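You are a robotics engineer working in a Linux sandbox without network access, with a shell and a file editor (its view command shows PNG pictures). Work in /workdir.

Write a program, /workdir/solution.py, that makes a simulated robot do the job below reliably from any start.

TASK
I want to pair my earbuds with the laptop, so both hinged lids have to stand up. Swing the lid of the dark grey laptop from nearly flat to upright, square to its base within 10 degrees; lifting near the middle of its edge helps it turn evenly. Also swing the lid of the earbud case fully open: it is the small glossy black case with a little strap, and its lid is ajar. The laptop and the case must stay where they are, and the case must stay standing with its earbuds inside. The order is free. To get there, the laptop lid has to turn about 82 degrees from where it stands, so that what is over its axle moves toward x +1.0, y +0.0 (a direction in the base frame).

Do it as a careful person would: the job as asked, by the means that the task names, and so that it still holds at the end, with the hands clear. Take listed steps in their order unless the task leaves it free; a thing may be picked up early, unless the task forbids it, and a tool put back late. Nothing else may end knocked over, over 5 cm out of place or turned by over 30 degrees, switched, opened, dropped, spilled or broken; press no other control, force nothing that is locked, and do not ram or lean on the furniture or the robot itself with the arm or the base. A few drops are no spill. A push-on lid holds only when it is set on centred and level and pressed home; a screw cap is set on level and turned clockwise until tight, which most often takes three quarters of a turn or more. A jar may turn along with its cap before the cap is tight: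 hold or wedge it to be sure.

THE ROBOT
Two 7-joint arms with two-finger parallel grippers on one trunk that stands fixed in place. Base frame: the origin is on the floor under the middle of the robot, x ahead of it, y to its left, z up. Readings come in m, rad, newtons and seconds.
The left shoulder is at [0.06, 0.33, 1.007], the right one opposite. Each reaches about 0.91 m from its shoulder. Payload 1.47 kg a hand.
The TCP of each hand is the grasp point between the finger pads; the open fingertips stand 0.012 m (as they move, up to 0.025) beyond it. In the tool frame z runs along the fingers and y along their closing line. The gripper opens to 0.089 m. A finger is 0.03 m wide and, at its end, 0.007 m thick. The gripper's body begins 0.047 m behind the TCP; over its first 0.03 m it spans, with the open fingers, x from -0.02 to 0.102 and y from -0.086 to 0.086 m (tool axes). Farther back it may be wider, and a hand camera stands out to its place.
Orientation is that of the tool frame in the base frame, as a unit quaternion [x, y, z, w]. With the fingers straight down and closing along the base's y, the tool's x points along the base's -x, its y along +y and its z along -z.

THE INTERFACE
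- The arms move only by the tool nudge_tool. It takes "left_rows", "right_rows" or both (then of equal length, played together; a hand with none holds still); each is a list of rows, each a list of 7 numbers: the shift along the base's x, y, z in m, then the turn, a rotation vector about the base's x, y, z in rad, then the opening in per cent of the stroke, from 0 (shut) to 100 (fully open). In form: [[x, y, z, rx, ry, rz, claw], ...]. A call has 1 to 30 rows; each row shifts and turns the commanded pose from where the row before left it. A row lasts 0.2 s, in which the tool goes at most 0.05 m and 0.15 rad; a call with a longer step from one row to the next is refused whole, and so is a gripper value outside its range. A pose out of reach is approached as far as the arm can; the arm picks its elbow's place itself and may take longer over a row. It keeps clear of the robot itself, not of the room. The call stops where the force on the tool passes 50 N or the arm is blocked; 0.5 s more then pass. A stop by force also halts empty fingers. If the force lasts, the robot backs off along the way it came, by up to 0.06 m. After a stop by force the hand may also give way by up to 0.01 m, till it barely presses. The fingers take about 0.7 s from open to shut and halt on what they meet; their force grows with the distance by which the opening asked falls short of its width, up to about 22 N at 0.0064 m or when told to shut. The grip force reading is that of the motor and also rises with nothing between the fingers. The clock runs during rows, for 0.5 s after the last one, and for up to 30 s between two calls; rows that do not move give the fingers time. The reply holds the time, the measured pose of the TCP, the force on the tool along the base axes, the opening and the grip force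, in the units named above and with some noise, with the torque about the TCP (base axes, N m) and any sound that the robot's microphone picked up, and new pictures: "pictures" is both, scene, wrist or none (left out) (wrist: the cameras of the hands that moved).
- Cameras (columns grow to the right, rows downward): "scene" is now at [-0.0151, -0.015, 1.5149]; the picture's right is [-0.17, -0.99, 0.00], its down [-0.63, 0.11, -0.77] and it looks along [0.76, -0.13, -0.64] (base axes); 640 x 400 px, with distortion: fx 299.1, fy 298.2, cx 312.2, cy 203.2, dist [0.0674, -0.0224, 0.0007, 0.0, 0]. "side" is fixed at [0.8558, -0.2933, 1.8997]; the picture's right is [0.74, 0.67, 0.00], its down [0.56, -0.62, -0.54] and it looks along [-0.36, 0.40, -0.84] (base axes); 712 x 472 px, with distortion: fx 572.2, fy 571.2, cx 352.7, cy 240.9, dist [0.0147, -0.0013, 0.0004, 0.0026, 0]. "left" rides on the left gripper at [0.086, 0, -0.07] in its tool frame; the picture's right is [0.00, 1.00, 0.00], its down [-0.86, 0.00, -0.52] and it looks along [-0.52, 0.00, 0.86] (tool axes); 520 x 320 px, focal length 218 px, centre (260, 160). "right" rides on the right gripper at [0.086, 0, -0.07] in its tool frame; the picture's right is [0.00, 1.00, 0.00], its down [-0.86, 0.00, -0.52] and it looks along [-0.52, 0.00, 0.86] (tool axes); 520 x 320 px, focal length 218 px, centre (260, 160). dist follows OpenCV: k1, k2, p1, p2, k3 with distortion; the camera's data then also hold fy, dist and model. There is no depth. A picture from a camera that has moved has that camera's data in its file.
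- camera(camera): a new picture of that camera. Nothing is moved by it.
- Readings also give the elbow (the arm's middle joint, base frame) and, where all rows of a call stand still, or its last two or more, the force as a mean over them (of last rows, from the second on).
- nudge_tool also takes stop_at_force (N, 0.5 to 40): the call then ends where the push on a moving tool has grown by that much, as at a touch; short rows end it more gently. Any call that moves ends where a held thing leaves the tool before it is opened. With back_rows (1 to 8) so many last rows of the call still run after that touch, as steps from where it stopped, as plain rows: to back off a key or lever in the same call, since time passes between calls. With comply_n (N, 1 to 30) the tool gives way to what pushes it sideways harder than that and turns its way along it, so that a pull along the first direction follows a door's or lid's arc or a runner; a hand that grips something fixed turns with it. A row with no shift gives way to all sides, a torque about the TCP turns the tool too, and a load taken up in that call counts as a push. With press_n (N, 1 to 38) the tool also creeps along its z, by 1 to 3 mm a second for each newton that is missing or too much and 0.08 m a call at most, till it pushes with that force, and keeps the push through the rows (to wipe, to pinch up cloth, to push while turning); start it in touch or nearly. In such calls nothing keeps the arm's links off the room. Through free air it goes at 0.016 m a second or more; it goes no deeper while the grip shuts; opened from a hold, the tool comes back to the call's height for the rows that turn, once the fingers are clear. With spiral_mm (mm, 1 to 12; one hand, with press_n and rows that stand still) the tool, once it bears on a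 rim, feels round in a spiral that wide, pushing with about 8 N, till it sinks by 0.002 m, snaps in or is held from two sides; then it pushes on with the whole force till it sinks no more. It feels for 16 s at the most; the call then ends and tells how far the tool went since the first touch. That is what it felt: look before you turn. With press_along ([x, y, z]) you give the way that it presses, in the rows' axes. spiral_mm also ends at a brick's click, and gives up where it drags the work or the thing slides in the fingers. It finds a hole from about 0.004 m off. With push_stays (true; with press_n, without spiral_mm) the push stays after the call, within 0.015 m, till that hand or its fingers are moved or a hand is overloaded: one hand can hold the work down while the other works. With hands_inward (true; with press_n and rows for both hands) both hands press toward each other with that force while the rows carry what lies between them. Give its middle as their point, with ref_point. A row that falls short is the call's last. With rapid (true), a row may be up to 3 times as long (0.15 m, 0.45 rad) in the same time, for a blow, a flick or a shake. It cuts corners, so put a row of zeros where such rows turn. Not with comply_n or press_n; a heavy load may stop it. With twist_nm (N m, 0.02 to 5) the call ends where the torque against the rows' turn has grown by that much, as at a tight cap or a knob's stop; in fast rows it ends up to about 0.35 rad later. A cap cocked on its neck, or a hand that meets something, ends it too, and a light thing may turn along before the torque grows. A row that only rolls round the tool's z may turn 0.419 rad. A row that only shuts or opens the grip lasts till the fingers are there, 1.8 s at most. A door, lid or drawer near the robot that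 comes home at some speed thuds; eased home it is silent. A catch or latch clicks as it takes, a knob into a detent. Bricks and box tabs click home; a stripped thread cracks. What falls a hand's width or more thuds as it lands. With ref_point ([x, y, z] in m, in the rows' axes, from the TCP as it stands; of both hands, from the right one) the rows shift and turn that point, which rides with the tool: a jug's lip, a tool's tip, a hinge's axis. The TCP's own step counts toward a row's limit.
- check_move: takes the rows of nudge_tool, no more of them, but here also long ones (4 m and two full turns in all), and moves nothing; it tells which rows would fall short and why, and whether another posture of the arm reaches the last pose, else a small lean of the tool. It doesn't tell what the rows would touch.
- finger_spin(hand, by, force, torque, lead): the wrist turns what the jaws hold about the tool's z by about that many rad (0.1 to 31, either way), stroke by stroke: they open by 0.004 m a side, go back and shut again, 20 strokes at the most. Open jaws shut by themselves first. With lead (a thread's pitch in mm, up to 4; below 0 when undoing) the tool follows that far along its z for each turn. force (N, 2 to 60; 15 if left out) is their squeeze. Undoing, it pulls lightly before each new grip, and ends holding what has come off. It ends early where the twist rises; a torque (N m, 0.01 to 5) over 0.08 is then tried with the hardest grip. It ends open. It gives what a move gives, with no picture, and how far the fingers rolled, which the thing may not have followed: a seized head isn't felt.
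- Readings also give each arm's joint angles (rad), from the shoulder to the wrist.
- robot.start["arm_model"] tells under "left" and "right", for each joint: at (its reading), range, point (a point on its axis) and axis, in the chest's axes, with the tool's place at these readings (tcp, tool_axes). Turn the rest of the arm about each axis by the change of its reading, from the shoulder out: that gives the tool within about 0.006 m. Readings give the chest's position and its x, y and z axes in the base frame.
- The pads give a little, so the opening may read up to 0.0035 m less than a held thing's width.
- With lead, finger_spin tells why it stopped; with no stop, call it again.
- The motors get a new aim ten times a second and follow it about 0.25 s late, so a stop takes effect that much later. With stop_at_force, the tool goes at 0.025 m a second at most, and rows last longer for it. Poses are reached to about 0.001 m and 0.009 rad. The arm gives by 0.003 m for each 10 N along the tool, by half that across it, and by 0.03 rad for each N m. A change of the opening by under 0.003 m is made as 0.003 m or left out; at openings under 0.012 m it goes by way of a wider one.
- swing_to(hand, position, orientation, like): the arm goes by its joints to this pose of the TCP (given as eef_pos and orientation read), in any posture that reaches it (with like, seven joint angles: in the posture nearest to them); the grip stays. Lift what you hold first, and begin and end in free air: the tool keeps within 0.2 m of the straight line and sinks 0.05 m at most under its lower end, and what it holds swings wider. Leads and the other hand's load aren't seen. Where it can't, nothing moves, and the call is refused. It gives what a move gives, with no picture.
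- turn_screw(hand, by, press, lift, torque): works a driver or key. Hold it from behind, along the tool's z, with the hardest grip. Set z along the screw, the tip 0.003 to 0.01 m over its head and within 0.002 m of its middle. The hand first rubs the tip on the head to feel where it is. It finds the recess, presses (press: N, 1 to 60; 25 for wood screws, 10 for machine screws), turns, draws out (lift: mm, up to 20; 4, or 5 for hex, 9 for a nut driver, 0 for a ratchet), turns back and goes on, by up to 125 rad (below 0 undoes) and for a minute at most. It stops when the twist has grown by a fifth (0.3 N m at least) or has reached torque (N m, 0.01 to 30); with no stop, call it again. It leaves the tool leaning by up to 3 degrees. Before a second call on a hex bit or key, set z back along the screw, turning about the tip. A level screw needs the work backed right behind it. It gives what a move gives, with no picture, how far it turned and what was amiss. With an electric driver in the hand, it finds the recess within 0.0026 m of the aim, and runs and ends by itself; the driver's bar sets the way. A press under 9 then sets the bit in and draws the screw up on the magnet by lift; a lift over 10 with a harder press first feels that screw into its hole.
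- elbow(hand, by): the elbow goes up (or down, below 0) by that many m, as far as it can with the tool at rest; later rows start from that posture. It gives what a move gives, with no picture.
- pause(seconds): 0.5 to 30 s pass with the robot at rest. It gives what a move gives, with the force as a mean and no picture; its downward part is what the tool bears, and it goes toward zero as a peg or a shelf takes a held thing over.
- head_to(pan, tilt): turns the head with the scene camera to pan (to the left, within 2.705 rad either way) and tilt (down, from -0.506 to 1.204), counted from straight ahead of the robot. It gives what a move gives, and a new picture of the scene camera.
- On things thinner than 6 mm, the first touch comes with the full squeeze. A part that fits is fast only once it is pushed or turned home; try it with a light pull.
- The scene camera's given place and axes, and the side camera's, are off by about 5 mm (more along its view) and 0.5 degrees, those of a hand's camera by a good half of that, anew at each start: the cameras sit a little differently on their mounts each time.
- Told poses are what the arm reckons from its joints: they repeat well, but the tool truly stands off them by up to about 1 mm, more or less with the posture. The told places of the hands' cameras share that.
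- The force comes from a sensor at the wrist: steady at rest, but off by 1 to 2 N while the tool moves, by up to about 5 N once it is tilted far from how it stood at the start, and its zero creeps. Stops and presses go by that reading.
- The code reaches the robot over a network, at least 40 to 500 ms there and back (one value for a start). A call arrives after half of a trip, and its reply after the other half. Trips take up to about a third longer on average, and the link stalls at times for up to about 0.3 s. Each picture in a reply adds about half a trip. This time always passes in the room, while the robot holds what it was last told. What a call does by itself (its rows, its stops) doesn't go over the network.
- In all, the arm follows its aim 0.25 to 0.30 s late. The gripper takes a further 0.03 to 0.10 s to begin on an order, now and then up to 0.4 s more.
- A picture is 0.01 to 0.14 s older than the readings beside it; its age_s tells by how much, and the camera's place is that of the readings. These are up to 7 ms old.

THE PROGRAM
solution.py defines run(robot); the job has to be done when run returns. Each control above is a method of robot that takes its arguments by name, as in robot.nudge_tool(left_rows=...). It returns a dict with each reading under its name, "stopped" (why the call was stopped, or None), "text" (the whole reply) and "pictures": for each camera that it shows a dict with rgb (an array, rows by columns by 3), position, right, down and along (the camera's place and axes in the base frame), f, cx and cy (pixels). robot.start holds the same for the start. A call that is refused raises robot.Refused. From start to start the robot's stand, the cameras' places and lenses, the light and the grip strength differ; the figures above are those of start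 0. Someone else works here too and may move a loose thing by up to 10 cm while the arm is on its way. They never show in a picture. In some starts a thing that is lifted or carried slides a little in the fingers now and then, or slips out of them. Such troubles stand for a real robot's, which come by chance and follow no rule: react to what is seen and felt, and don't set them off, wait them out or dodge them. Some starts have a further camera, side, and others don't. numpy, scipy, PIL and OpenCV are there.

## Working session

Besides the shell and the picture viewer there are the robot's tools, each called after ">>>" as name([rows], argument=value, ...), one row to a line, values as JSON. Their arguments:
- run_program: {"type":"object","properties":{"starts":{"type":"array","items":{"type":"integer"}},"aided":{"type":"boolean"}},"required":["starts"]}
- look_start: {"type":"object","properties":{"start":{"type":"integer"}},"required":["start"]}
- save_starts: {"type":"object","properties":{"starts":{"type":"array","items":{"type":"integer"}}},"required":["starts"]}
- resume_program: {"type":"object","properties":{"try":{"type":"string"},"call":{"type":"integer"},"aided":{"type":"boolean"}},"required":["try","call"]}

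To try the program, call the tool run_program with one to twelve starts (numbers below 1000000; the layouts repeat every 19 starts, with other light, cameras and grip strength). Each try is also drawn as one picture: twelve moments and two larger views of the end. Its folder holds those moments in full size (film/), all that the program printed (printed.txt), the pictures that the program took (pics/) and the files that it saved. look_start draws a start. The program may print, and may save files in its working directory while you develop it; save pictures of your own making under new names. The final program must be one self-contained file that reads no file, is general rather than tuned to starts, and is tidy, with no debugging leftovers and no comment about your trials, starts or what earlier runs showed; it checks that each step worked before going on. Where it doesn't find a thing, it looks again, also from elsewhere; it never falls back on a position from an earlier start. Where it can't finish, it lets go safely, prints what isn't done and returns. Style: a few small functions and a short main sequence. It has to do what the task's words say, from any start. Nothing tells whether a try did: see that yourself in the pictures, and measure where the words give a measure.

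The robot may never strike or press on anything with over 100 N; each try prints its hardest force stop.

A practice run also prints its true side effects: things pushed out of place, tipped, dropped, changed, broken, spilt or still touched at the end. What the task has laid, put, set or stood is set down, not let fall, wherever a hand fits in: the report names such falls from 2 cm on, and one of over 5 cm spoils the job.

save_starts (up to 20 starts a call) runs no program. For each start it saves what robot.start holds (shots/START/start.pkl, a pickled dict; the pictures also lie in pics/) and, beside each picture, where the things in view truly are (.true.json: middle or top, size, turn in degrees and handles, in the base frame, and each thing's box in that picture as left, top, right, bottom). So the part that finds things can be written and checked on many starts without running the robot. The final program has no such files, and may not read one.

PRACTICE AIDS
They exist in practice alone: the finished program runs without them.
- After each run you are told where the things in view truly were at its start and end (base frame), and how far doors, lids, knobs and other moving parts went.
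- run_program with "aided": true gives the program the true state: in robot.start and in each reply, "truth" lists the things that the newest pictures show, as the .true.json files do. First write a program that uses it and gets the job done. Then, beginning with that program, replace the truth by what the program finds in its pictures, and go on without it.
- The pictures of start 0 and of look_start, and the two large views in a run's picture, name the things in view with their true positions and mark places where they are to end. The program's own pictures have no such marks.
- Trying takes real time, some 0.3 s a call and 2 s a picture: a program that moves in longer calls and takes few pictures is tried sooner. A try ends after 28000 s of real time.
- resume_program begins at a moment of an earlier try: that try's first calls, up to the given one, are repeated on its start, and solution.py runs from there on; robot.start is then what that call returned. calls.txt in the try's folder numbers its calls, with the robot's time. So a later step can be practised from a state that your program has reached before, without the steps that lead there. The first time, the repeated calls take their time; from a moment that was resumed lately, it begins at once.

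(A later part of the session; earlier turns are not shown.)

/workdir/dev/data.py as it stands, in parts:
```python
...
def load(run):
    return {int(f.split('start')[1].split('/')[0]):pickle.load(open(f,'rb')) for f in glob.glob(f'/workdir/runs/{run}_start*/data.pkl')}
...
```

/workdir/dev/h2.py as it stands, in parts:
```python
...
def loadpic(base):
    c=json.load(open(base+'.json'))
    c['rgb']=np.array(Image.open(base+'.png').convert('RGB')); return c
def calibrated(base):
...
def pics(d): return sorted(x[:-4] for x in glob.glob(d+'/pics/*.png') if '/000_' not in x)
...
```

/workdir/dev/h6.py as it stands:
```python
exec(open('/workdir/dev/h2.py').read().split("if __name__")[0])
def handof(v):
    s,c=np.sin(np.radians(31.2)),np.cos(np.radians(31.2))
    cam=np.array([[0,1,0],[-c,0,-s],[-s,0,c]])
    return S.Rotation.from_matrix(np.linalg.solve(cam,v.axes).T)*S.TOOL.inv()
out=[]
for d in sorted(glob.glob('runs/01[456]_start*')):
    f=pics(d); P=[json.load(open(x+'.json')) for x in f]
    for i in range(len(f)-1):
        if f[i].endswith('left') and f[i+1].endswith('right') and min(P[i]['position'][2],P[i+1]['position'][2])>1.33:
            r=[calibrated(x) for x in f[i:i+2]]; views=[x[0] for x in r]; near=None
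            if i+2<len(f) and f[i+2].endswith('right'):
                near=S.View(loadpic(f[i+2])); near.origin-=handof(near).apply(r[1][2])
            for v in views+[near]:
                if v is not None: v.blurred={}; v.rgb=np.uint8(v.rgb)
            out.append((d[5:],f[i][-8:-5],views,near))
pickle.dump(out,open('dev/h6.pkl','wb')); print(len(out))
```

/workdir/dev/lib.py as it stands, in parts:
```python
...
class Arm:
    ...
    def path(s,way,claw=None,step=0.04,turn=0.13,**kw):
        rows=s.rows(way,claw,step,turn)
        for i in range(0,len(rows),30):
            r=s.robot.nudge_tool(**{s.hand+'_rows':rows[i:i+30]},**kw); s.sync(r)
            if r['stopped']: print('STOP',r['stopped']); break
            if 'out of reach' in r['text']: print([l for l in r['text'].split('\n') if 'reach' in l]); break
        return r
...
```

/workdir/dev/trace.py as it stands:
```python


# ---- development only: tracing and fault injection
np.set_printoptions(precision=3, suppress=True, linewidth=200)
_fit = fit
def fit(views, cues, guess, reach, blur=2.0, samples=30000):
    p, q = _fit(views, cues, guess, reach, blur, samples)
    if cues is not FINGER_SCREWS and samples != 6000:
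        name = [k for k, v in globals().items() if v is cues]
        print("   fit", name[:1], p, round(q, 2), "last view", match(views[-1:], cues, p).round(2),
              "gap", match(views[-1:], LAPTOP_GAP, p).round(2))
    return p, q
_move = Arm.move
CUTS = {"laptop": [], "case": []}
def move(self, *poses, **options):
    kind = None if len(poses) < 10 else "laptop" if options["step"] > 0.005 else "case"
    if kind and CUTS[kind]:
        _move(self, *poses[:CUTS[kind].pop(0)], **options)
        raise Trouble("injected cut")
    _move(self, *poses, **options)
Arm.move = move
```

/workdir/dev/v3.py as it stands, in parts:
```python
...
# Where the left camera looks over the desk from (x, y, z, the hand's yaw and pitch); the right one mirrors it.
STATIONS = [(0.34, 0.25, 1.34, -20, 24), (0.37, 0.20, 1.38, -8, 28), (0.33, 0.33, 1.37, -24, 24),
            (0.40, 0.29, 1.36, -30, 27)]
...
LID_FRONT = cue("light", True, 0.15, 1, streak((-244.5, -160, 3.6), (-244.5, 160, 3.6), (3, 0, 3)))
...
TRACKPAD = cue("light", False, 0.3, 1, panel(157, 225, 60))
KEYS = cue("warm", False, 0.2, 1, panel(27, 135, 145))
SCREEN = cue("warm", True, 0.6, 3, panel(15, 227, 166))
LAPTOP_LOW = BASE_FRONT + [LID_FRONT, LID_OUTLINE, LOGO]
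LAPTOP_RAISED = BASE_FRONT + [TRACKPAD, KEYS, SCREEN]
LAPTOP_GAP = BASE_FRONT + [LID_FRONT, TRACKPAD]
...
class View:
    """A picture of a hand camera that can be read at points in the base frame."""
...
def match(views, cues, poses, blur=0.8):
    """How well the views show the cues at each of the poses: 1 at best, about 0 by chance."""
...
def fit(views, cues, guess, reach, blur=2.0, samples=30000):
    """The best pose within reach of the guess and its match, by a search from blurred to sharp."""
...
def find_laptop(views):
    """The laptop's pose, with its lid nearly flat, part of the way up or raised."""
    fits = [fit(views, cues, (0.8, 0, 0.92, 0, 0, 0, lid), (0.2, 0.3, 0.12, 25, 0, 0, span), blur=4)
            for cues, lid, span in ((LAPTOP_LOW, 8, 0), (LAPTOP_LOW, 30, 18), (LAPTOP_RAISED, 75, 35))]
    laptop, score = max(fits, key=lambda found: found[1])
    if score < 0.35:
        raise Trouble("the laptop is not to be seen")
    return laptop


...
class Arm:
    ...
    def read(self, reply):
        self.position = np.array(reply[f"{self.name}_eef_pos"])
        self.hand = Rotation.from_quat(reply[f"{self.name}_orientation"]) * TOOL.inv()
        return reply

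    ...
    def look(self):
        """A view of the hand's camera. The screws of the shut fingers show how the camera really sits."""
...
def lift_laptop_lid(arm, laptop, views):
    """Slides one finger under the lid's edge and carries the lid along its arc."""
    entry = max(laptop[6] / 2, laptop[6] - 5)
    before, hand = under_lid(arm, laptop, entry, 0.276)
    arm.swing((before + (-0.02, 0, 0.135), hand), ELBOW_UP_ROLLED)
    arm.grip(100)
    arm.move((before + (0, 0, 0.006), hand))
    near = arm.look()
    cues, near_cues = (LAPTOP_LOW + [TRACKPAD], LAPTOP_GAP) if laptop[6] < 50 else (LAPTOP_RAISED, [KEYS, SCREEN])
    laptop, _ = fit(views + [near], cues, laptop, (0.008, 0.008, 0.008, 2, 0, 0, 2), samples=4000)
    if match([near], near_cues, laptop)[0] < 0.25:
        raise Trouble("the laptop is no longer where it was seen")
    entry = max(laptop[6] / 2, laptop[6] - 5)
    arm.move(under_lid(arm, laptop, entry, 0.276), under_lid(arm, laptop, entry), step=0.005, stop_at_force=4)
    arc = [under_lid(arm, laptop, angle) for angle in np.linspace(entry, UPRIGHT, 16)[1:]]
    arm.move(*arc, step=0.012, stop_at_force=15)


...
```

```bash
cd /workdir && cmp solution.py dev/v3.py && cat > dev/h8.py <<'EOF'
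import sys,pickle
sys.path.insert(0,'/workdir')
import numpy as np
from solution import *
np.set_printoptions(precision=2,suppress=True,linewidth=200)
D=pickle.load(open('dev/h6.pkl','rb')); R=pickle.load(open('dev/h7.pkl','rb'))
SH=((0,0),(.03,0),(-.03,0),(0,.04),(0,-.04))
for (d,k,views,near),r in zip(D,R):
    if near is None: continue
    for v in views+[near]: v.rgb=np.float32(v.rgb)
    lap=r[0][0] if k=='008' else max(r,key=lambda x:x[1])[0]
    if lap[0]<0.7: continue
    cues,nc=(LAPTOP_LOW+[TRACKPAD],LAPTOP_GAP) if lap[6]<38 else (LAPTOP_RAISED+[LID_FRONT],[KEYS])
    p,q=fit(views+[near],cues,lap,(0.008,0.008,0.008,2,0,0,2),samples=4000)
    print(d[:3],d[9:],k,'%.0f'%p[6],np.array([match([near],nc,p+np.r_[dx,dy,0,0,0,0,0])[0] for dx,dy in SH]))
EOF
python dev/h8.py; sed -n 1,40p dev/kin.py
```

```text
014 20 008 8 [ 0.48 -0.09  0.07  0.4   0.41]
014 21 008 9 [ 0.53 -0.1   0.13  0.45  0.46]
014 22 008 9 [0.54 0.01 0.05 0.47 0.5 ]
014 23 008 8 [ 0.53 -0.03  0.02  0.48  0.47]
014 24 008 9 [ 0.56 -0.06  0.02  0.48  0.49]
014 25 008 9 [ 0.56 -0.07  0.03  0.47  0.5 ]
014 26 008 9 [ 0.54 -0.11  0.04  0.49  0.43]
014 27 008 9 [ 0.54 -0.03  0.01  0.47  0.44]
014 28 008 9 [ 0.55 -0.04  0.02  0.47  0.5 ]
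014 29 008 9 [ 0.53 -0.07 -0.02  0.48  0.46]
014 30 008 8 [ 0.47 -0.08  0.11  0.39  0.43]
014 31 008 9 [ 0.54 -0.04  0.03  0.49  0.49]
015 0 008 8 [ 0.55 -0.06  0.01  0.47  0.49]
015 0 028 32 [0.61 0.05 0.1  0.57 0.47]
015 0 048 60 [ 0.43 -0.05  0.15  0.18  0.18]
015 0 064 60 [ 0.44 -0.04  0.14  0.17  0.2 ]
015 1 008 9 [ 0.58 -0.05  0.1   0.5   0.48]
015 1 029 33 [ 0.61 -0.02  0.04  0.55  0.44]
015 1 049 60 [ 0.49 -0.02  0.21  0.16  0.21]
015 1 065 60 [ 0.5  -0.01  0.19  0.16  0.19]
015 2 008 9 [ 0.55 -0.13  0.05  0.47  0.47]
015 2 028 33 [0.61 0.06 0.13 0.53 0.49]
015 2 048 60 [0.52 0.04 0.21 0.19 0.21]
015 2 064 60 [0.5  0.02 0.21 0.17 0.2 ]
016 0 008 8 [ 0.55 -0.08  0.01  0.48  0.49]
016 0 027 23 [0.61 0.09 0.03 0.5  0.46]
016 0 047 46 [ 0.4  -0.1   0.11  0.24  0.21]
016 1 008 9 [ 0.58 -0.09  0.1   0.5   0.47]
016 1 029 22 [0.6  0.08 0.05 0.41 0.38]
016 1 057 45 [ 0.37 -0.12  0.1   0.19  0.16]
class Kin:
    def __init__(s,start,hand):
        m=start['arm_model'][hand]; o=np.array(start['chest position'])
        s.at=np.array(m['at']); s.lim=np.array(m['range']); s.pt=np.array(m['point'])+o
        s.ax=np.array([unit(a) for a in m['axis']]); s.tcp=np.array(m['tcp'])+o
        s.R0=Rot.from_matrix(np.array(m['tool_axes']).T).as_matrix()
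    def fk(s,q):
        R=np.eye(3); t=np.zeros(3); P=[];A=[]
        Q=Rot.from_rotvec(s.ax*(q-s.at)[:,None]).as_matrix()
        for i in range(7):
            P.append(R@s.pt[i]+t); A.append(R@s.ax[i])
            t=t+R@(s.pt[i]-Q[i]@s.pt[i]); R=R@Q[i]
        return R@s.tcp+t,R@s.R0,np.array(P),np.array(A)
    def ik(s,p,R,q0,n=80):
        q=np.array(q0,float)
        for _ in range(n):
            t,Q,P,A=s.fk(q)
            e=np.r_[p-t,0.3*Rot.from_matrix(R@Q.T).as_rotvec()]
            if np.linalg.norm(e)<2e-4: return q
            J=np.vstack([np.cross(A,t-P).T,0.3*A.T])
            dq=J.T@np.linalg.solve(J@J.T+1e-4*np.eye(6),e)
            q=np.clip(q+dq*min(1,0.4/np.abs(dq).max()),s.lim[:,0]+0.03,s.lim[:,1]-0.03)
        return None
```

```bash
cd /workdir && cp dev/v3.py solution.py && python - <<'EOF'
s=open('solution.py').read()
def rep(a,b):
    global s
    assert s.count(a)==1,(a,s.count(a))
    s=s.replace(a,b)
rep('''    near = arm.look()
    cues, near_cues = (LAPTOP_LOW + [TRACKPAD], LAPTOP_GAP) if laptop[6] < 50 else (LAPTOP_RAISED, [KEYS, SCREEN])
    laptop, _ = fit(views + [near], cues, laptop, (0.008, 0.008, 0.008, 2, 0, 0, 2), samples=4000)
    if match([near], near_cues, laptop)[0] < 0.25:
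''','''    near, low = arm.look(), laptop[6] < 38
    cues = LAPTOP_LOW + [TRACKPAD] if low else LAPTOP_RAISED + [LID_FRONT]
    laptop, _ = fit(views + [near], cues, laptop, (0.008, 0.008, 0.008, 2, 0, 0, 2), samples=4000)
    if match([near], LAPTOP_GAP if low else [KEYS], laptop)[0] < 0.32:
''')
rep("(0.37, 0.20, 1.38, -8, 28)","(0.44, 0.22, 1.47, -22, 38)")
rep("(LAPTOP_LOW, 30, 18)","(LAPTOP_LOW, 32, 20)")
open('solution.py','w').write(s); open('dev/v3.py','w').write(s)
EOF
cat dev/v3.py dev/trace.py > solution.py
echo 'CUTS = {"laptop": [7, 10], "case": [1]}' >> solution.py; python -c "import solution"
```

```text
(no output)
```

>>> run_program(starts=[0,1])

```text
start 0: the program ran to its end; ended at 251 s after 109 calls; force stops 0; side effects: none; picture: runs/017_start0/film.png
truly, at the start (base frame, m): laptop lid middle [0.732, -0.05, 0.965], turned to 8.3 degrees (shut 0.0, open 125.0); earbud case lid middle [0.706, 0.289, 0.99], turned to 29.9 degrees (shut 0.0, open 95.0)
truly, at the end (base frame, m): laptop lid middle [0.817, -0.05, 1.062], turned to 72.5 degrees (shut 0.0, open 125.0); earbud case lid middle [0.726, 0.287, 0.986], turned to 95.0 degrees (shut 0.0, open 95.0); left earbud middle [0.701, 0.293, 0.963], turned -87.0 degrees; right earbud middle [0.701, 0.271, 0.969], turned -88.0 degrees; earbud case middle [0.7, 0.27, 0.948], turned -91.0 degrees; left control key middle [0.58, -0.303, 0.948], slid to -0.0 (shut 0.0, open 0.002); function key middle [0.58, -0.327, 0.948], slid to -0.0 (shut 0.0, open 0.002); left shift key middle [0.6, -0.311, 0.949], slid to -0.0 (shut 0.0, open 0.002)
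truly, parts that move: laptop lid turns from 0 (shut) to 125 (open) degrees: 8.3 at the start, 8.3 to 72.5 on the way, 72.5 at the end; earbud case lid turns from 0 (shut) to 95 (open) degrees: 29.9 at the start, 29.7 to 95 on the way, 95 at the end; left control key slides from 0 (shut) to 2 (open) mm: -0 at the start, -0 to -0 on the way, -0 at the end; function key slides from 0 (shut) to 2 (open) mm: -0 at the start, -0 to -0 on the way, -0 at the end; left alt key slides from 0 (shut) to 2 (open) mm: -0 at the start, -0 to -0 on the way, -0 at the end; left shift key slides from 0 (shut) to 2 (open) mm: -0 at the start, -0 to -0 on the way, -0 at the end; z key slides from 0 (shut) to 2 (open) mm: -0 at the start, -0 to -0 on the way, -0 at the end; caps lock key slides from 0 (shut) to 2 (open) mm: -0 at the start, -0 to -0 on the way, -0 at the end
PTOP_LOW'] [ 0.856 -0.058  0.939 -0.167  0.     0.    14.904] 0.42 last view [0.42] gap [0.46]
   fit ['LAPTOP_RAISED'] [ 0.851 -0.051  0.946 -0.09   0.     0.    72.52 ] 0.68 last view [0.68] gap [0.55]
   fit [] [ 0.852 -0.051  0.945 -0.06   0.     0.    72.111] 0.48 last view [0.23] gap [0.11]
The laptop's lid: the laptop is no longer where it was seen.
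   fit ['LAPTOP_LOW'] [ 0.85  -0.056  0.951 -0.195  0.     0.     8.   ] 0.46 last view [0.45] gap [0.49]
   fit ['LAPTOP_LOW'] [ 0.853 -0.056  0.944 -0.071  0.     0.    12.   ] 0.45 last view [0.43] gap [0.47]
   fit ['LAPTOP_RAISED'] [ 0.852 -0.051  0.946 -0.105  0.     0.    72.412] 0.65 last view [0.66] gap [0.52]
   fit [] [ 0.853 -0.051  0.945  0.002  0.     0.    72.079] 0.45 last view [0.22] gap [0.11]
The laptop's lid: the laptop is no longer where it was seen.
Not done: the laptop's lid is not open.
   fit ['LAPTOP_LOW'] [ 0.855 -0.049  0.941 -0.315  0.     0.     8.   ] 0.47 last view [0.46] gap [0.56]
   fit ['LAPTOP_LOW'] [ 0.854 -0.054  0.943 -0.066  0.     0.    14.773] 0.46 last view [0.46] gap [0.53]
   fit ['LAPTOP_RAISED'] [ 0.852 -0.051  0.946 -0.137  0.     0.    72.429] 0.68 last view [0.69] gap [0.56]
   fit ['CASE_AJAR'] [  0.711   0.282   0.973  -1.202 -17.754   0.     32.525] 0.75 last view [0.76] gap [-0.03]
   fit ['CASE_RAISED'] [  0.711   0.282   0.973  -2.115 -18.424   0.     58.287] 0.67 last view [0.64] gap [-0.02]
   fit ['CASE_AJAR'] [  0.711   0.282   0.973  -0.617 -17.485   0.     32.507] 0.82 last view [0.89] gap [0.01]
The earbud case's lid: injected cut.
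   fit ['LAPTOP_LOW'] [ 0.859 -0.055  0.926 -0.066  0.     0.     8.   ] 0.44 last view [0.42] gap [0.43]
   fit ['LAPTOP_LOW'] [ 0.857 -0.049  0.932 -0.116  0.     0.    16.916] 0.45 last view [0.44] gap [0.51]
   fit ['LAPTOP_RAISED'] [ 0.853 -0.051  0.945 -0.082  0.     0.    72.576] 0.65 last view [0.65] gap [0.54]
   fit ['CASE_AJAR'] [  0.712   0.282   0.973  -0.516 -16.567   0.     34.826] 0.74 last view [0.76] gap [-0.05]
   fit ['CASE_RAISED'] [  0.712   0.282   0.973  -2.36  -17.689   0.     58.37 ] 0.67 last view [0.68] gap [-0.02]
   fit ['CASE_AJAR'] [  0.711   0.282   0.973  -0.508 -16.723   0.     34.878] 0.8 last view [0.87] gap [0.]
   fit ['CASE_AJAR'] [  0.713   0.282   0.972  -2.208 -17.585   0.     31.945] 0.71 last view [0.69] gap [-0.02]
   fit ['CASE_RAISED'] [  0.712   0.282   0.973  -0.851 -17.088   0.     93.973] 0.9 last view [0.88] gap [-0.]
The earbud case's lid stands at 94 degrees.

start 1: the program ran to its end; ended at 279 s after 109 calls; force stops 0; side effects: none; picture: runs/017_start1/film.png
truly, at the start (base frame, m): laptop lid middle [0.632, -0.1, 0.965], turned to 8.3 degrees (shut 0.0, open 125.0); earbud case lid middle [0.606, 0.239, 0.99], turned to 29.9 degrees (shut 0.0, open 95.0)
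truly, at the end (base frame, m): laptop lid middle [0.717, -0.1, 1.062], turned to 72.2 degrees (shut 0.0, open 125.0); earbud case lid middle [0.626, 0.237, 0.986], turned to 95.0 degrees (shut 0.0, open 95.0); left earbud middle [0.601, 0.243, 0.963], turned -86.0 degrees; right earbud middle [0.601, 0.221, 0.969], turned -88.0 degrees; earbud case middle [0.6, 0.22, 0.948], turned -91.0 degrees; left control key middle [0.48, -0.353, 0.948], slid to -0.0 (shut 0.0, open 0.002); left shift key middle [0.5, -0.361, 0.949], slid to -0.0 (shut 0.0, open 0.002); caps lock key middle [0.521, -0.357, 0.95], slid to -0.0 (shut 0.0, open 0.002); tab key middle [0.542, -0.354, 0.952], slid to -0.0 (shut 0.0, open 0.002); function key middle [0.48, -0.377, 0.948], slid to -0.0 (shut 0.0, open 0.002); backtick key middle [0.563, -0.349, 0.953], slid to -0.0 (shut 0.0, open 0.002); a key middle [0.521, -0.383, 0.95], slid to -0.0 (shut 0.0, open 0.002); q key middle [0.542, -0.377, 0.952], slid to -0.0 (shut 0.0, open 0.002); escape key middle [0.579, -0.354, 0.954], slid to -0.0 (shut 0.0, open 0.002); z key middle [0.5, -0.392, 0.949], slid to -0.0 (shut 0.0, open 0.002); one key middle [0.563, -0.368, 0.953], slid to -0.0 (shut 0.0, open 0.002)
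truly, parts that move: laptop lid turns from 0 (shut) to 125 (open) degrees: 8.3 at the start, 8.3 to 72.3 on the way, 72.2 at the end; earbud case lid turns from 0 (shut) to 95 (open) degrees: 29.9 at the start, 29.7 to 95 on the way, 95 at the end; left control key slides from 0 (shut) to 2 (open) mm: -0 at the start, -0 to -0 on the way, -0 at the end; function key slides from 0 (shut) to 2 (open) mm: -0 at the start, -0 to -0 on the way, -0 at the end; left shift key slides from 0 (shut) to 2 (open) mm: -0 at the start, -0 to -0 on the way, -0 at the end; caps lock key slides from 0 (shut) to 2 (open) mm: -0 at the start, -0 to -0 on the way, -0 at the end; left alt key slides from 0 (shut) to 2 (open) mm: -0 at the start, -0 to -0 on the way, -0 at the end; z key slides from 0 (shut) to 2 (open) mm: -0 at the start, -0 to -0 on the way, -0 at the end
LAPTOP_LOW'] [ 0.753 -0.102  0.937 -0.626  0.     0.    12.016] 0.35 last view [0.31] gap [0.3]
   fit ['LAPTOP_RAISED'] [ 0.751 -0.1    0.943 -0.704  0.     0.    72.816] 0.58 last view [0.53] gap [0.34]
   fit [] [ 0.752 -0.1    0.942 -0.442  0.     0.    72.548] 0.4 last view [0.21] gap [0.06]
The laptop's lid: the laptop is no longer where it was seen.
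   fit ['LAPTOP_LOW'] [ 0.755 -0.096  0.932 -0.299  0.     0.     8.   ] 0.38 last view [0.36] gap [0.44]
   fit ['LAPTOP_LOW'] [ 0.754 -0.101  0.935 -0.211  0.     0.    16.407] 0.4 last view [0.41] gap [0.37]
   fit ['LAPTOP_RAISED'] [ 0.751 -0.099  0.944 -0.43   0.     0.    72.399] 0.62 last view [0.61] gap [0.44]
   fit [] [ 0.751 -0.099  0.945 -0.22   0.     0.    71.887] 0.43 last view [0.21] gap [0.07]
The laptop's lid: the laptop is no longer where it was seen.
Not done: the laptop's lid is not open.
   fit ['LAPTOP_LOW'] [ 0.754 -0.096  0.938 -0.396  0.     0.     8.   ] 0.37 last view [0.35] gap [0.42]
   fit ['LAPTOP_LOW'] [ 0.755 -0.098  0.937 -0.495  0.     0.    16.833] 0.4 last view [0.39] gap [0.47]
   fit ['LAPTOP_RAISED'] [ 0.751 -0.1    0.944 -0.386  0.     0.    72.49 ] 0.67 last view [0.65] gap [0.45]
   fit ['CASE_AJAR'] [  0.612   0.231   0.973  -1.975 -18.136   0.     29.14 ] 0.69 last view [0.67] gap [-0.03]
   fit ['CASE_RAISED'] [  0.612   0.231   0.974  -3.701 -18.852   0.     55.571] 0.62 last view [0.62] gap [-0.01]
   fit ['CASE_AJAR'] [  0.612   0.231   0.974  -3.072 -19.336   0.     26.88 ] 0.74 last view [0.83] gap [0.03]
The earbud case's lid: injected cut.
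   fit ['LAPTOP_LOW'] [ 0.755 -0.105  0.922 -0.261  0.     0.     8.   ] 0.4 last view [0.38] gap [0.27]
   fit ['LAPTOP_LOW'] [ 0.755 -0.102  0.919 -0.55   0.     0.    12.   ] 0.37 last view [0.32] gap [0.31]
   fit ['LAPTOP_RAISED'] [ 0.752 -0.1    0.944 -0.468  0.     0.    72.186] 0.55 last view [0.5] gap [0.47]
   fit ['CASE_AJAR'] [  0.612   0.231   0.974  -0.532 -14.957   0.     38.36 ] 0.69 last view [0.76] gap [-0.05]
   fit ['CASE_RAISED'] [  0.612   0.231   0.973  -2.706 -17.778   0.     58.043] 0.67 last view [0.76] gap [-0.]
   fit ['CASE_AJAR'] [  0.612   0.231   0.974  -0.055 -14.795   0.     38.412] 0.77 last view [0.84] gap [0.02]
   fit ['CASE_AJAR'] [  0.613   0.231   0.974  -2.78  -18.546   0.     30.809] 0.66 last view [0.58] gap [-0.01]
   fit ['CASE_RAISED'] [  0.611   0.232   0.976  -0.886 -16.832   0.     92.194] 0.75 last view [0.68] gap [-0.03]
The earbud case's lid stands at 92 degrees.
```

```bash
cd /workdir && cp dev/v3.py solution.py && for s in 0 1; do head -17 $(ls -d runs/*_start$s | tail -1)/printed.txt | cut -c1-110; echo; done
```

```text
   fit ['LAPTOP_LOW'] [ 0.852 -0.052  0.945 -0.281  0.     0.     8.   ] 0.76 last view [0.78] gap [0.69]
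   fit ['LAPTOP_LOW'] [ 0.857 -0.054  0.937 -0.057  0.     0.    12.   ] 0.54 last view [0.54] gap [0.48]
   fit ['LAPTOP_RAISED'] [ 0.818  0.274  0.819 -0.188  0.     0.    77.191] 0.27 last view [0.26] gap [0.4]
   fit [] [ 0.852 -0.051  0.945 -0.169  0.     0.     8.362] 0.62 last view [0.46] gap [0.56]
The laptop's lid: injected cut.
   fit ['LAPTOP_LOW'] [ 0.858 -0.053  0.932 -0.309  0.     0.     8.   ] 0.41 last view [0.4] gap [0.38]
   fit ['LAPTOP_LOW'] [ 0.851 -0.053  0.952 -0.167  0.     0.    43.472] 0.58 last view [0.57] gap [0.63]
   fit ['LAPTOP_RAISED'] [ 0.854 -0.052  0.943 -0.212  0.     0.    93.112] 0.31 last view [0.27] gap [0.38]
   fit [] [ 0.853 -0.051  0.946 -0.075  0.     0.    44.023] 0.32 last view [0.29] gap [0.3]
The laptop's lid: injected cut.
   fit ['LAPTOP_LOW'] [ 0.858 -0.048  0.937 -0.281  0.     0.     8.   ] 0.44 last view [0.42] gap [0.56]
   fit ['LAPTOP_LOW'] [ 0.856 -0.058  0.939 -0.167  0.     0.    14.904] 0.42 last view [0.42] gap [0.46]
   fit ['LAPTOP_RAISED'] [ 0.851 -0.051  0.946 -0.09   0.     0.    72.52 ] 0.68 last view [0.68] gap [0.55]
   fit [] [ 0.852 -0.051  0.945 -0.06   0.     0.    72.111] 0.48 last view [0.23] gap [0.11]
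The laptop's lid: the laptop is no longer where it was seen.
   fit ['LAPTOP_LOW'] [ 0.85  -0.056  0.951 -0.195  0.     0.     8.   ] 0.46 last view [0.45] gap [0.49]
   fit ['LAPTOP_LOW'] [ 0.853 -0.056  0.944 -0.071  0.     0.    12.   ] 0.45 last view [0.43] gap [0.47]

   fit ['LAPTOP_LOW'] [ 0.748 -0.099  0.942 -0.866  0.     0.     8.   ] 0.46 last view [0.21] gap [-0.09]
   fit ['LAPTOP_LOW'] [ 0.752 -0.1    0.934 -0.675  0.     0.    12.   ] 0.37 last view [0.25] gap [-0.06]
   fit ['LAPTOP_RAISED'] [ 1.     0.248  0.999  0.364  0.     0.    71.681] 0.24 last view [0.24] gap [0.42]
   fit [] [ 0.753 -0.099  0.942 -0.324  0.     0.     8.736] 0.37 last view [0.42] gap [0.56]
The laptop's lid: injected cut.
   fit ['LAPTOP_LOW'] [ 0.751 -0.1    0.954 -0.448  0.     0.     8.   ] 0.36 last view [0.33] gap [0.24]
   fit ['LAPTOP_LOW'] [ 0.751 -0.101  0.949 -0.482  0.     0.    43.318] 0.57 last view [0.53] gap [0.47]
   fit ['LAPTOP_RAISED'] [  0.937  -0.059   0.825  -0.701   0.      0.    105.231] 0.23 last view [0.3] gap [0
   fit [] [ 0.752 -0.101  0.944 -0.434  0.     0.    43.61 ] 0.27 last view [0.27] gap [0.31]
The laptop's lid: injected cut.
   fit ['LAPTOP_LOW'] [ 0.751 -0.102  0.942 -0.815  0.     0.     8.   ] 0.33 last view [0.28] gap [0.34]
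   fit ['LAPTOP_LOW'] [ 0.753 -0.102  0.937 -0.626  0.     0.    12.016] 0.35 last view [0.31] gap [0.3]
   fit ['LAPTOP_RAISED'] [ 0.751 -0.1    0.943 -0.704  0.     0.    72.816] 0.58 last view [0.53] gap [0.34]
   fit [] [ 0.752 -0.1    0.942 -0.442  0.     0.    72.548] 0.4 last view [0.21] gap [0.06]
The laptop's lid: the laptop is no longer where it was seen.
   fit ['LAPTOP_LOW'] [ 0.755 -0.096  0.932 -0.299  0.     0.     8.   ] 0.38 last view [0.36] gap [0.44]
   fit ['LAPTOP_LOW'] [ 0.754 -0.101  0.935 -0.211  0.     0.    16.407] 0.4 last view [0.41] gap [0.37]
```

```bash
cd /workdir && cmp solution.py dev/v3.py && cat > dev/h9.py <<'EOF'
exec(open('/workdir/dev/h6.py').read().split("out=[]")[0])
np.set_printoptions(precision=2,suppress=True,linewidth=200)
SH=((0,0),(.03,0),(-.03,0),(0,.04),(0,-.04)); ims=[]
for d,ks in (('017_start0',(3,6)),('017_start1',(3,6)),('015_start0',(6,)),('015_start1',(6,))):
    f=pics('runs/'+d)
    for k in ks:
        r=[calibrated(x) for x in f[k:k+2]]; views=[x[0] for x in r]
        near=S.View(loadpic(f[k+2])); near.origin-=handof(near).apply(r[1][2])
        lap=S.find_laptop(views)
        p,q=S.fit(views+[near],S.LAPTOP_RAISED+[S.LID_FRONT],lap,(0.008,0.008,0.008,2,0,0,2),samples=4000)
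        print(d,'%.0f'%p[6],[np.array([S.match([near],[c],p+np.r_[dx,dy,0,0,0,0,0])[0] for dx,dy in SH]) for c in (S.KEYS,S.SCREEN)])
        if d=='017_start0': ims.append(np.uint8(near.rgb))
Image.fromarray(np.hstack(ims)).save('dev/h1.png')
EOF
python dev/h9.py
```

```text
017_start0 44 [array([ 0.41, -0.07,  0.11,  0.2 ,  0.21]), array([ 0.24,  0.02, -0.01,  0.08,  0.07])]
017_start0 72 [array([ 0.22, -0.17,  0.02,  0.14,  0.14]), array([ 0.37,  0.12, -0.15,  0.24,  0.22])]
017_start1 44 [array([ 0.38, -0.11,  0.1 ,  0.17,  0.18]), array([ 0.19,  0.06, -0.01,  0.09,  0.07])]
017_start1 72 [array([ 0.25, -0.16,  0.02,  0.14,  0.13]), array([ 0.4 ,  0.09, -0.12,  0.24,  0.22])]
015_start0 60 [array([ 0.43, -0.05,  0.15,  0.18,  0.18]), array([ 0.37, -0.04,  0.  ,  0.16,  0.15])]
015_start1 60 [array([ 0.49, -0.02,  0.21,  0.16,  0.21]), array([ 0.35, -0.07,  0.01,  0.17,  0.18])]
```

View /workdir/dev/h1.png

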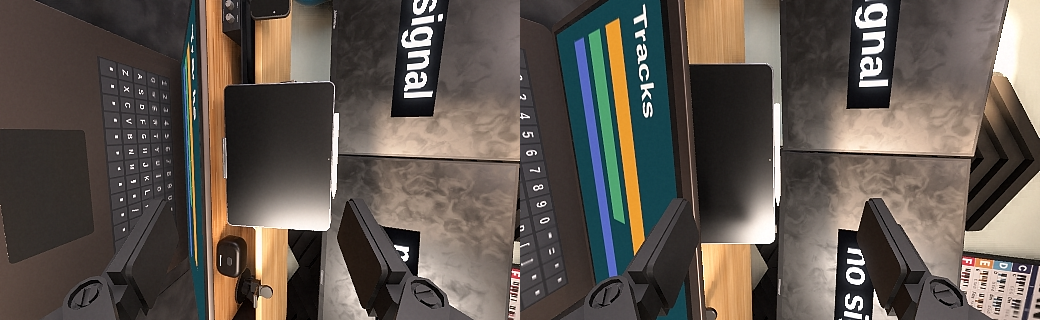

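```bash
cd /workdir && cp dev/v3.py solution.py && python - <<'EOF'
s=open('solution.py').read()
def rep(a,b):
    global s
    assert s.count(a)==1,(a,s.count(a))
    s=s.replace(a,b)
rep('''    near, low = arm.look(), laptop[6] < 38
    cues = LAPTOP_LOW + [TRACKPAD] if low else LAPTOP_RAISED + [LID_FRONT]
''','''    near = arm.look()
    cues = LAPTOP_LOW + [TRACKPAD] if laptop[6] < 38 else LAPTOP_RAISED + [LID_FRONT]
''')
rep("    if match([near], LAPTOP_GAP if low else [KEYS], laptop)[0] < 0.32:\n",
    "    if max(match([near], part, laptop)[0] for part in (LAPTOP_GAP, [KEYS], [SCREEN])) < 0.3:\n")
open('solution.py','w').write(s); open('dev/v3.py','w').write(s)
EOF
cat dev/v3.py dev/trace.py > solution.py
sed -i 's/^        print("   fit", name.*$/        print("   fit", name[:1], p[6].round(), round(q, 2))/; /^              "gap", match/d' solution.py
echo 'CUTS = {"laptop": [7, 7, 9], "case": []}' >> solution.py; python -c "import solution"
```

```text
(no output)
```

>>> run_program(starts=[0,1])

```text
start 0: the program ran to its end; ended at 235 s after 98 calls; force stops 0; side effects: none; picture: runs/018_start0/film.png
truly, at the start (base frame, m): laptop lid middle [0.732, -0.05, 0.965], turned to 8.3 degrees (shut 0.0, open 125.0); earbud case lid middle [0.706, 0.289, 0.99], turned to 29.9 degrees (shut 0.0, open 95.0)
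truly, at the end (base frame, m): laptop lid middle [0.854, -0.05, 1.068], turned to 89.8 degrees (shut 0.0, open 125.0); earbud case lid middle [0.726, 0.287, 0.986], turned to 95.0 degrees (shut 0.0, open 95.0); left earbud middle [0.701, 0.293, 0.963], turned -87.0 degrees; right earbud middle [0.701, 0.272, 0.969], turned -88.0 degrees; earbud case middle [0.7, 0.27, 0.948], turned -91.0 degrees; left control key middle [0.58, -0.303, 0.948], slid to -0.0 (shut 0.0, open 0.002); function key middle [0.58, -0.327, 0.948], slid to -0.0 (shut 0.0, open 0.002); left alt key middle [0.58, -0.351, 0.948], slid to -0.0 (shut 0.0, open 0.002); left shift key middle [0.601, -0.311, 0.949], slid to -0.0 (shut 0.0, open 0.002); z key middle [0.6, -0.342, 0.949], slid to -0.0 (shut 0.0, open 0.002); caps lock key middle [0.621, -0.307, 0.95], slid to -0.0 (shut 0.0, open 0.002); x key middle [0.6, -0.361, 0.949], slid to -0.0 (shut 0.0, open 0.002); a key middle [0.621, -0.333, 0.95], slid to -0.0 (shut 0.0, open 0.002); c key middle [0.6, -0.379, 0.949], slid to -0.0 (shut 0.0, open 0.002); s key middle [0.621, -0.351, 0.95], slid to -0.0 (shut 0.0, open 0.002); tab key middle [0.642, -0.304, 0.952], slid to -0.0 (shut 0.0, open 0.002)
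truly, parts that move: laptop lid turns from 0 (shut) to 125 (open) degrees: 8.3 at the start, 8.3 to 89.8 on the way, 89.8 at the end; earbud case lid turns from 0 (shut) to 95 (open) degrees: 29.9 at the start, 29.6 to 95 on the way, 95 at the end; left control key slides from 0 (shut) to 2 (open) mm: -0 at the start, -0 to -0 on the way, -0 at the end; function key slides from 0 (shut) to 2 (open) mm: -0 at the start, -0 to -0 on the way, -0 at the end; left alt key slides from 0 (shut) to 2 (open) mm: -0 at the start, -0 to -0 on the way, -0 at the end; left shift key slides from 0 (shut) to 2 (open) mm: -0 at the start, -0 to -0 on the way, -0 at the end; z key slides from 0 (shut) to 2 (open) mm: -0 at the start, -0 to -0 on the way, -0 at the end; caps lock key slides from 0 (shut) to 2 (open) mm: -0 at the start, -0 to -0 on the way, -0 at the end
   fit ['LAPTOP_LOW'] 8.0 0.76
   fit ['LAPTOP_LOW'] 12.0 0.54
   fit ['LAPTOP_RAISED'] 110.0 0.3
   fit [] 8.0 0.61
The laptop's lid: injected cut.
   fit ['LAPTOP_LOW'] 8.0 0.41
   fit ['LAPTOP_LOW'] 43.0 0.58
   fit ['LAPTOP_RAISED'] 94.0 0.3
   fit [] 44.0 0.32
The laptop's lid: injected cut.
   fit ['LAPTOP_LOW'] 8.0 0.43
   fit ['LAPTOP_LOW'] 13.0 0.43
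   fit ['LAPTOP_RAISED'] 62.0 0.65
   fit [] 62.0 0.48
The laptop's lid: injected cut.
   fit ['LAPTOP_LOW'] 8.0 0.46
   fit ['LAPTOP_LOW'] 12.0 0.45
   fit ['LAPTOP_RAISED'] 76.0 0.65
   fit [] 75.0 0.45
   fit ['LAPTOP_LOW'] 8.0 0.46
   fit ['LAPTOP_LOW'] 12.0 0.44
   fit ['LAPTOP_RAISED'] 89.0 0.63
The laptop's lid stands at 89 degrees.
   fit ['LAPTOP_LOW'] 8.0 0.42
   fit ['LAPTOP_LOW'] 12.0 0.44
   fit ['LAPTOP_RAISED'] 89.0 0.62
   fit ['CASE_AJAR'] 33.0 0.69
   fit ['CASE_RAISED'] 58.0 0.62
   fit ['CASE_AJAR'] 32.0 0.78
   fit ['CASE_AJAR'] 32.0 0.7
   fit ['CASE_RAISED'] 94.0 0.88
The earbud case's lid stands at 94 degrees.

start 1: the program ran to its end; ended at 258 s after 98 calls; force stops 0; side effects: none; picture: runs/018_start1/film.png
truly, at the start (base frame, m): laptop lid middle [0.632, -0.1, 0.965], turned to 8.3 degrees (shut 0.0, open 125.0); earbud case lid middle [0.606, 0.239, 0.99], turned to 29.9 degrees (shut 0.0, open 95.0)
truly, at the end (base frame, m): laptop lid middle [0.753, -0.1, 1.068], turned to 89.6 degrees (shut 0.0, open 125.0); earbud case lid middle [0.626, 0.237, 0.986], turned to 95.0 degrees (shut 0.0, open 95.0); left earbud middle [0.602, 0.243, 0.963], turned -87.0 degrees; right earbud middle [0.601, 0.222, 0.969], turned -88.0 degrees; earbud case middle [0.6, 0.22, 0.948], turned -91.0 degrees; left control key middle [0.48, -0.353, 0.948], slid to -0.0 (shut 0.0, open 0.002); function key middle [0.48, -0.377, 0.948], slid to -0.0 (shut 0.0, open 0.002); left shift key middle [0.501, -0.361, 0.949], slid to -0.0 (shut 0.0, open 0.002); caps lock key middle [0.521, -0.357, 0.95], slid to -0.0 (shut 0.0, open 0.002); left alt key middle [0.48, -0.401, 0.948], slid to -0.0 (shut 0.0, open 0.002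); z key middle [0.501, -0.392, 0.949], slid to -0.0 (shut 0.0, open 0.002); tab key middle [0.542, -0.354, 0.952], slid to -0.0 (shut 0.0, open 0.002); a key middle [0.521, -0.383, 0.95], slid to -0.0 (shut 0.0, open 0.002); x key middle [0.501, -0.411, 0.949], slid to -0.0 (shut 0.0, open 0.002); q key middle [0.542, -0.377, 0.952], slid to -0.0 (shut 0.0, open 0.002); backtick key middle [0.563, -0.349, 0.953], slid to -0.0 (shut 0.0, open 0.002)
truly, parts that move: laptop lid turns from 0 (shut) to 125 (open) degrees: 8.3 at the start, 8.3 to 89.6 on the way, 89.6 at the end; earbud case lid turns from 0 (shut) to 95 (open) degrees: 29.9 at the start, 29.6 to 95 on the way, 95 at the end; left control key slides from 0 (shut) to 2 (open) mm: -0 at the start, -0 to -0 on the way, -0 at the end; function key slides from 0 (shut) to 2 (open) mm: -0 at the start, -0 to -0 on the way, -0 at the end; left shift key slides from 0 (shut) to 2 (open) mm: -0 at the start, -0 to -0 on the way, -0 at the end; caps lock key slides from 0 (shut) to 2 (open) mm: -0 at the start, -0 to -0 on the way, -0 at the end; left alt key slides from 0 (shut) to 2 (open) mm: -0 at the start, -0 to -0 on the way, -0 at the end; z key slides from 0 (shut) to 2 (open) mm: -0 at the start, -0 to -0 on the way, -0 at the end
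   fit ['LAPTOP_LOW'] 8.0 0.46
   fit ['LAPTOP_LOW'] 12.0 0.37
   fit ['LAPTOP_RAISED'] 72.0 0.24
   fit [] 9.0 0.37
The laptop's lid: injected cut.
   fit ['LAPTOP_LOW'] 8.0 0.36
   fit ['LAPTOP_LOW'] 43.0 0.55
   fit ['LAPTOP_RAISED'] 106.0 0.24
   fit [] 44.0 0.27
The laptop's lid: injected cut.
   fit ['LAPTOP_LOW'] 8.0 0.32
   fit ['LAPTOP_LOW'] 14.0 0.35
   fit ['LAPTOP_RAISED'] 62.0 0.52
   fit [] 62.0 0.39
The laptop's lid: injected cut.
   fit ['LAPTOP_LOW'] 8.0 0.38
   fit ['LAPTOP_LOW'] 16.0 0.4
   fit ['LAPTOP_RAISED'] 76.0 0.63
   fit [] 76.0 0.43
   fit ['LAPTOP_LOW'] 8.0 0.4
   fit ['LAPTOP_LOW'] 14.0 0.4
   fit ['LAPTOP_RAISED'] 89.0 0.64
The laptop's lid stands at 89 degrees.
   fit ['LAPTOP_LOW'] 8.0 0.4
   fit ['LAPTOP_LOW'] 12.0 0.41
   fit ['LAPTOP_RAISED'] 90.0 0.67
   fit ['CASE_AJAR'] 28.0 0.69
   fit ['CASE_RAISED'] 56.0 0.64
   fit ['CASE_AJAR'] 26.0 0.74
   fit ['CASE_AJAR'] 31.0 0.67
   fit ['CASE_RAISED'] 93.0 0.8
The earbud case's lid stands at 93 degrees.
```

```bash
cd /workdir && cp dev/v3.py solution.py
```

```text
(no output)
```

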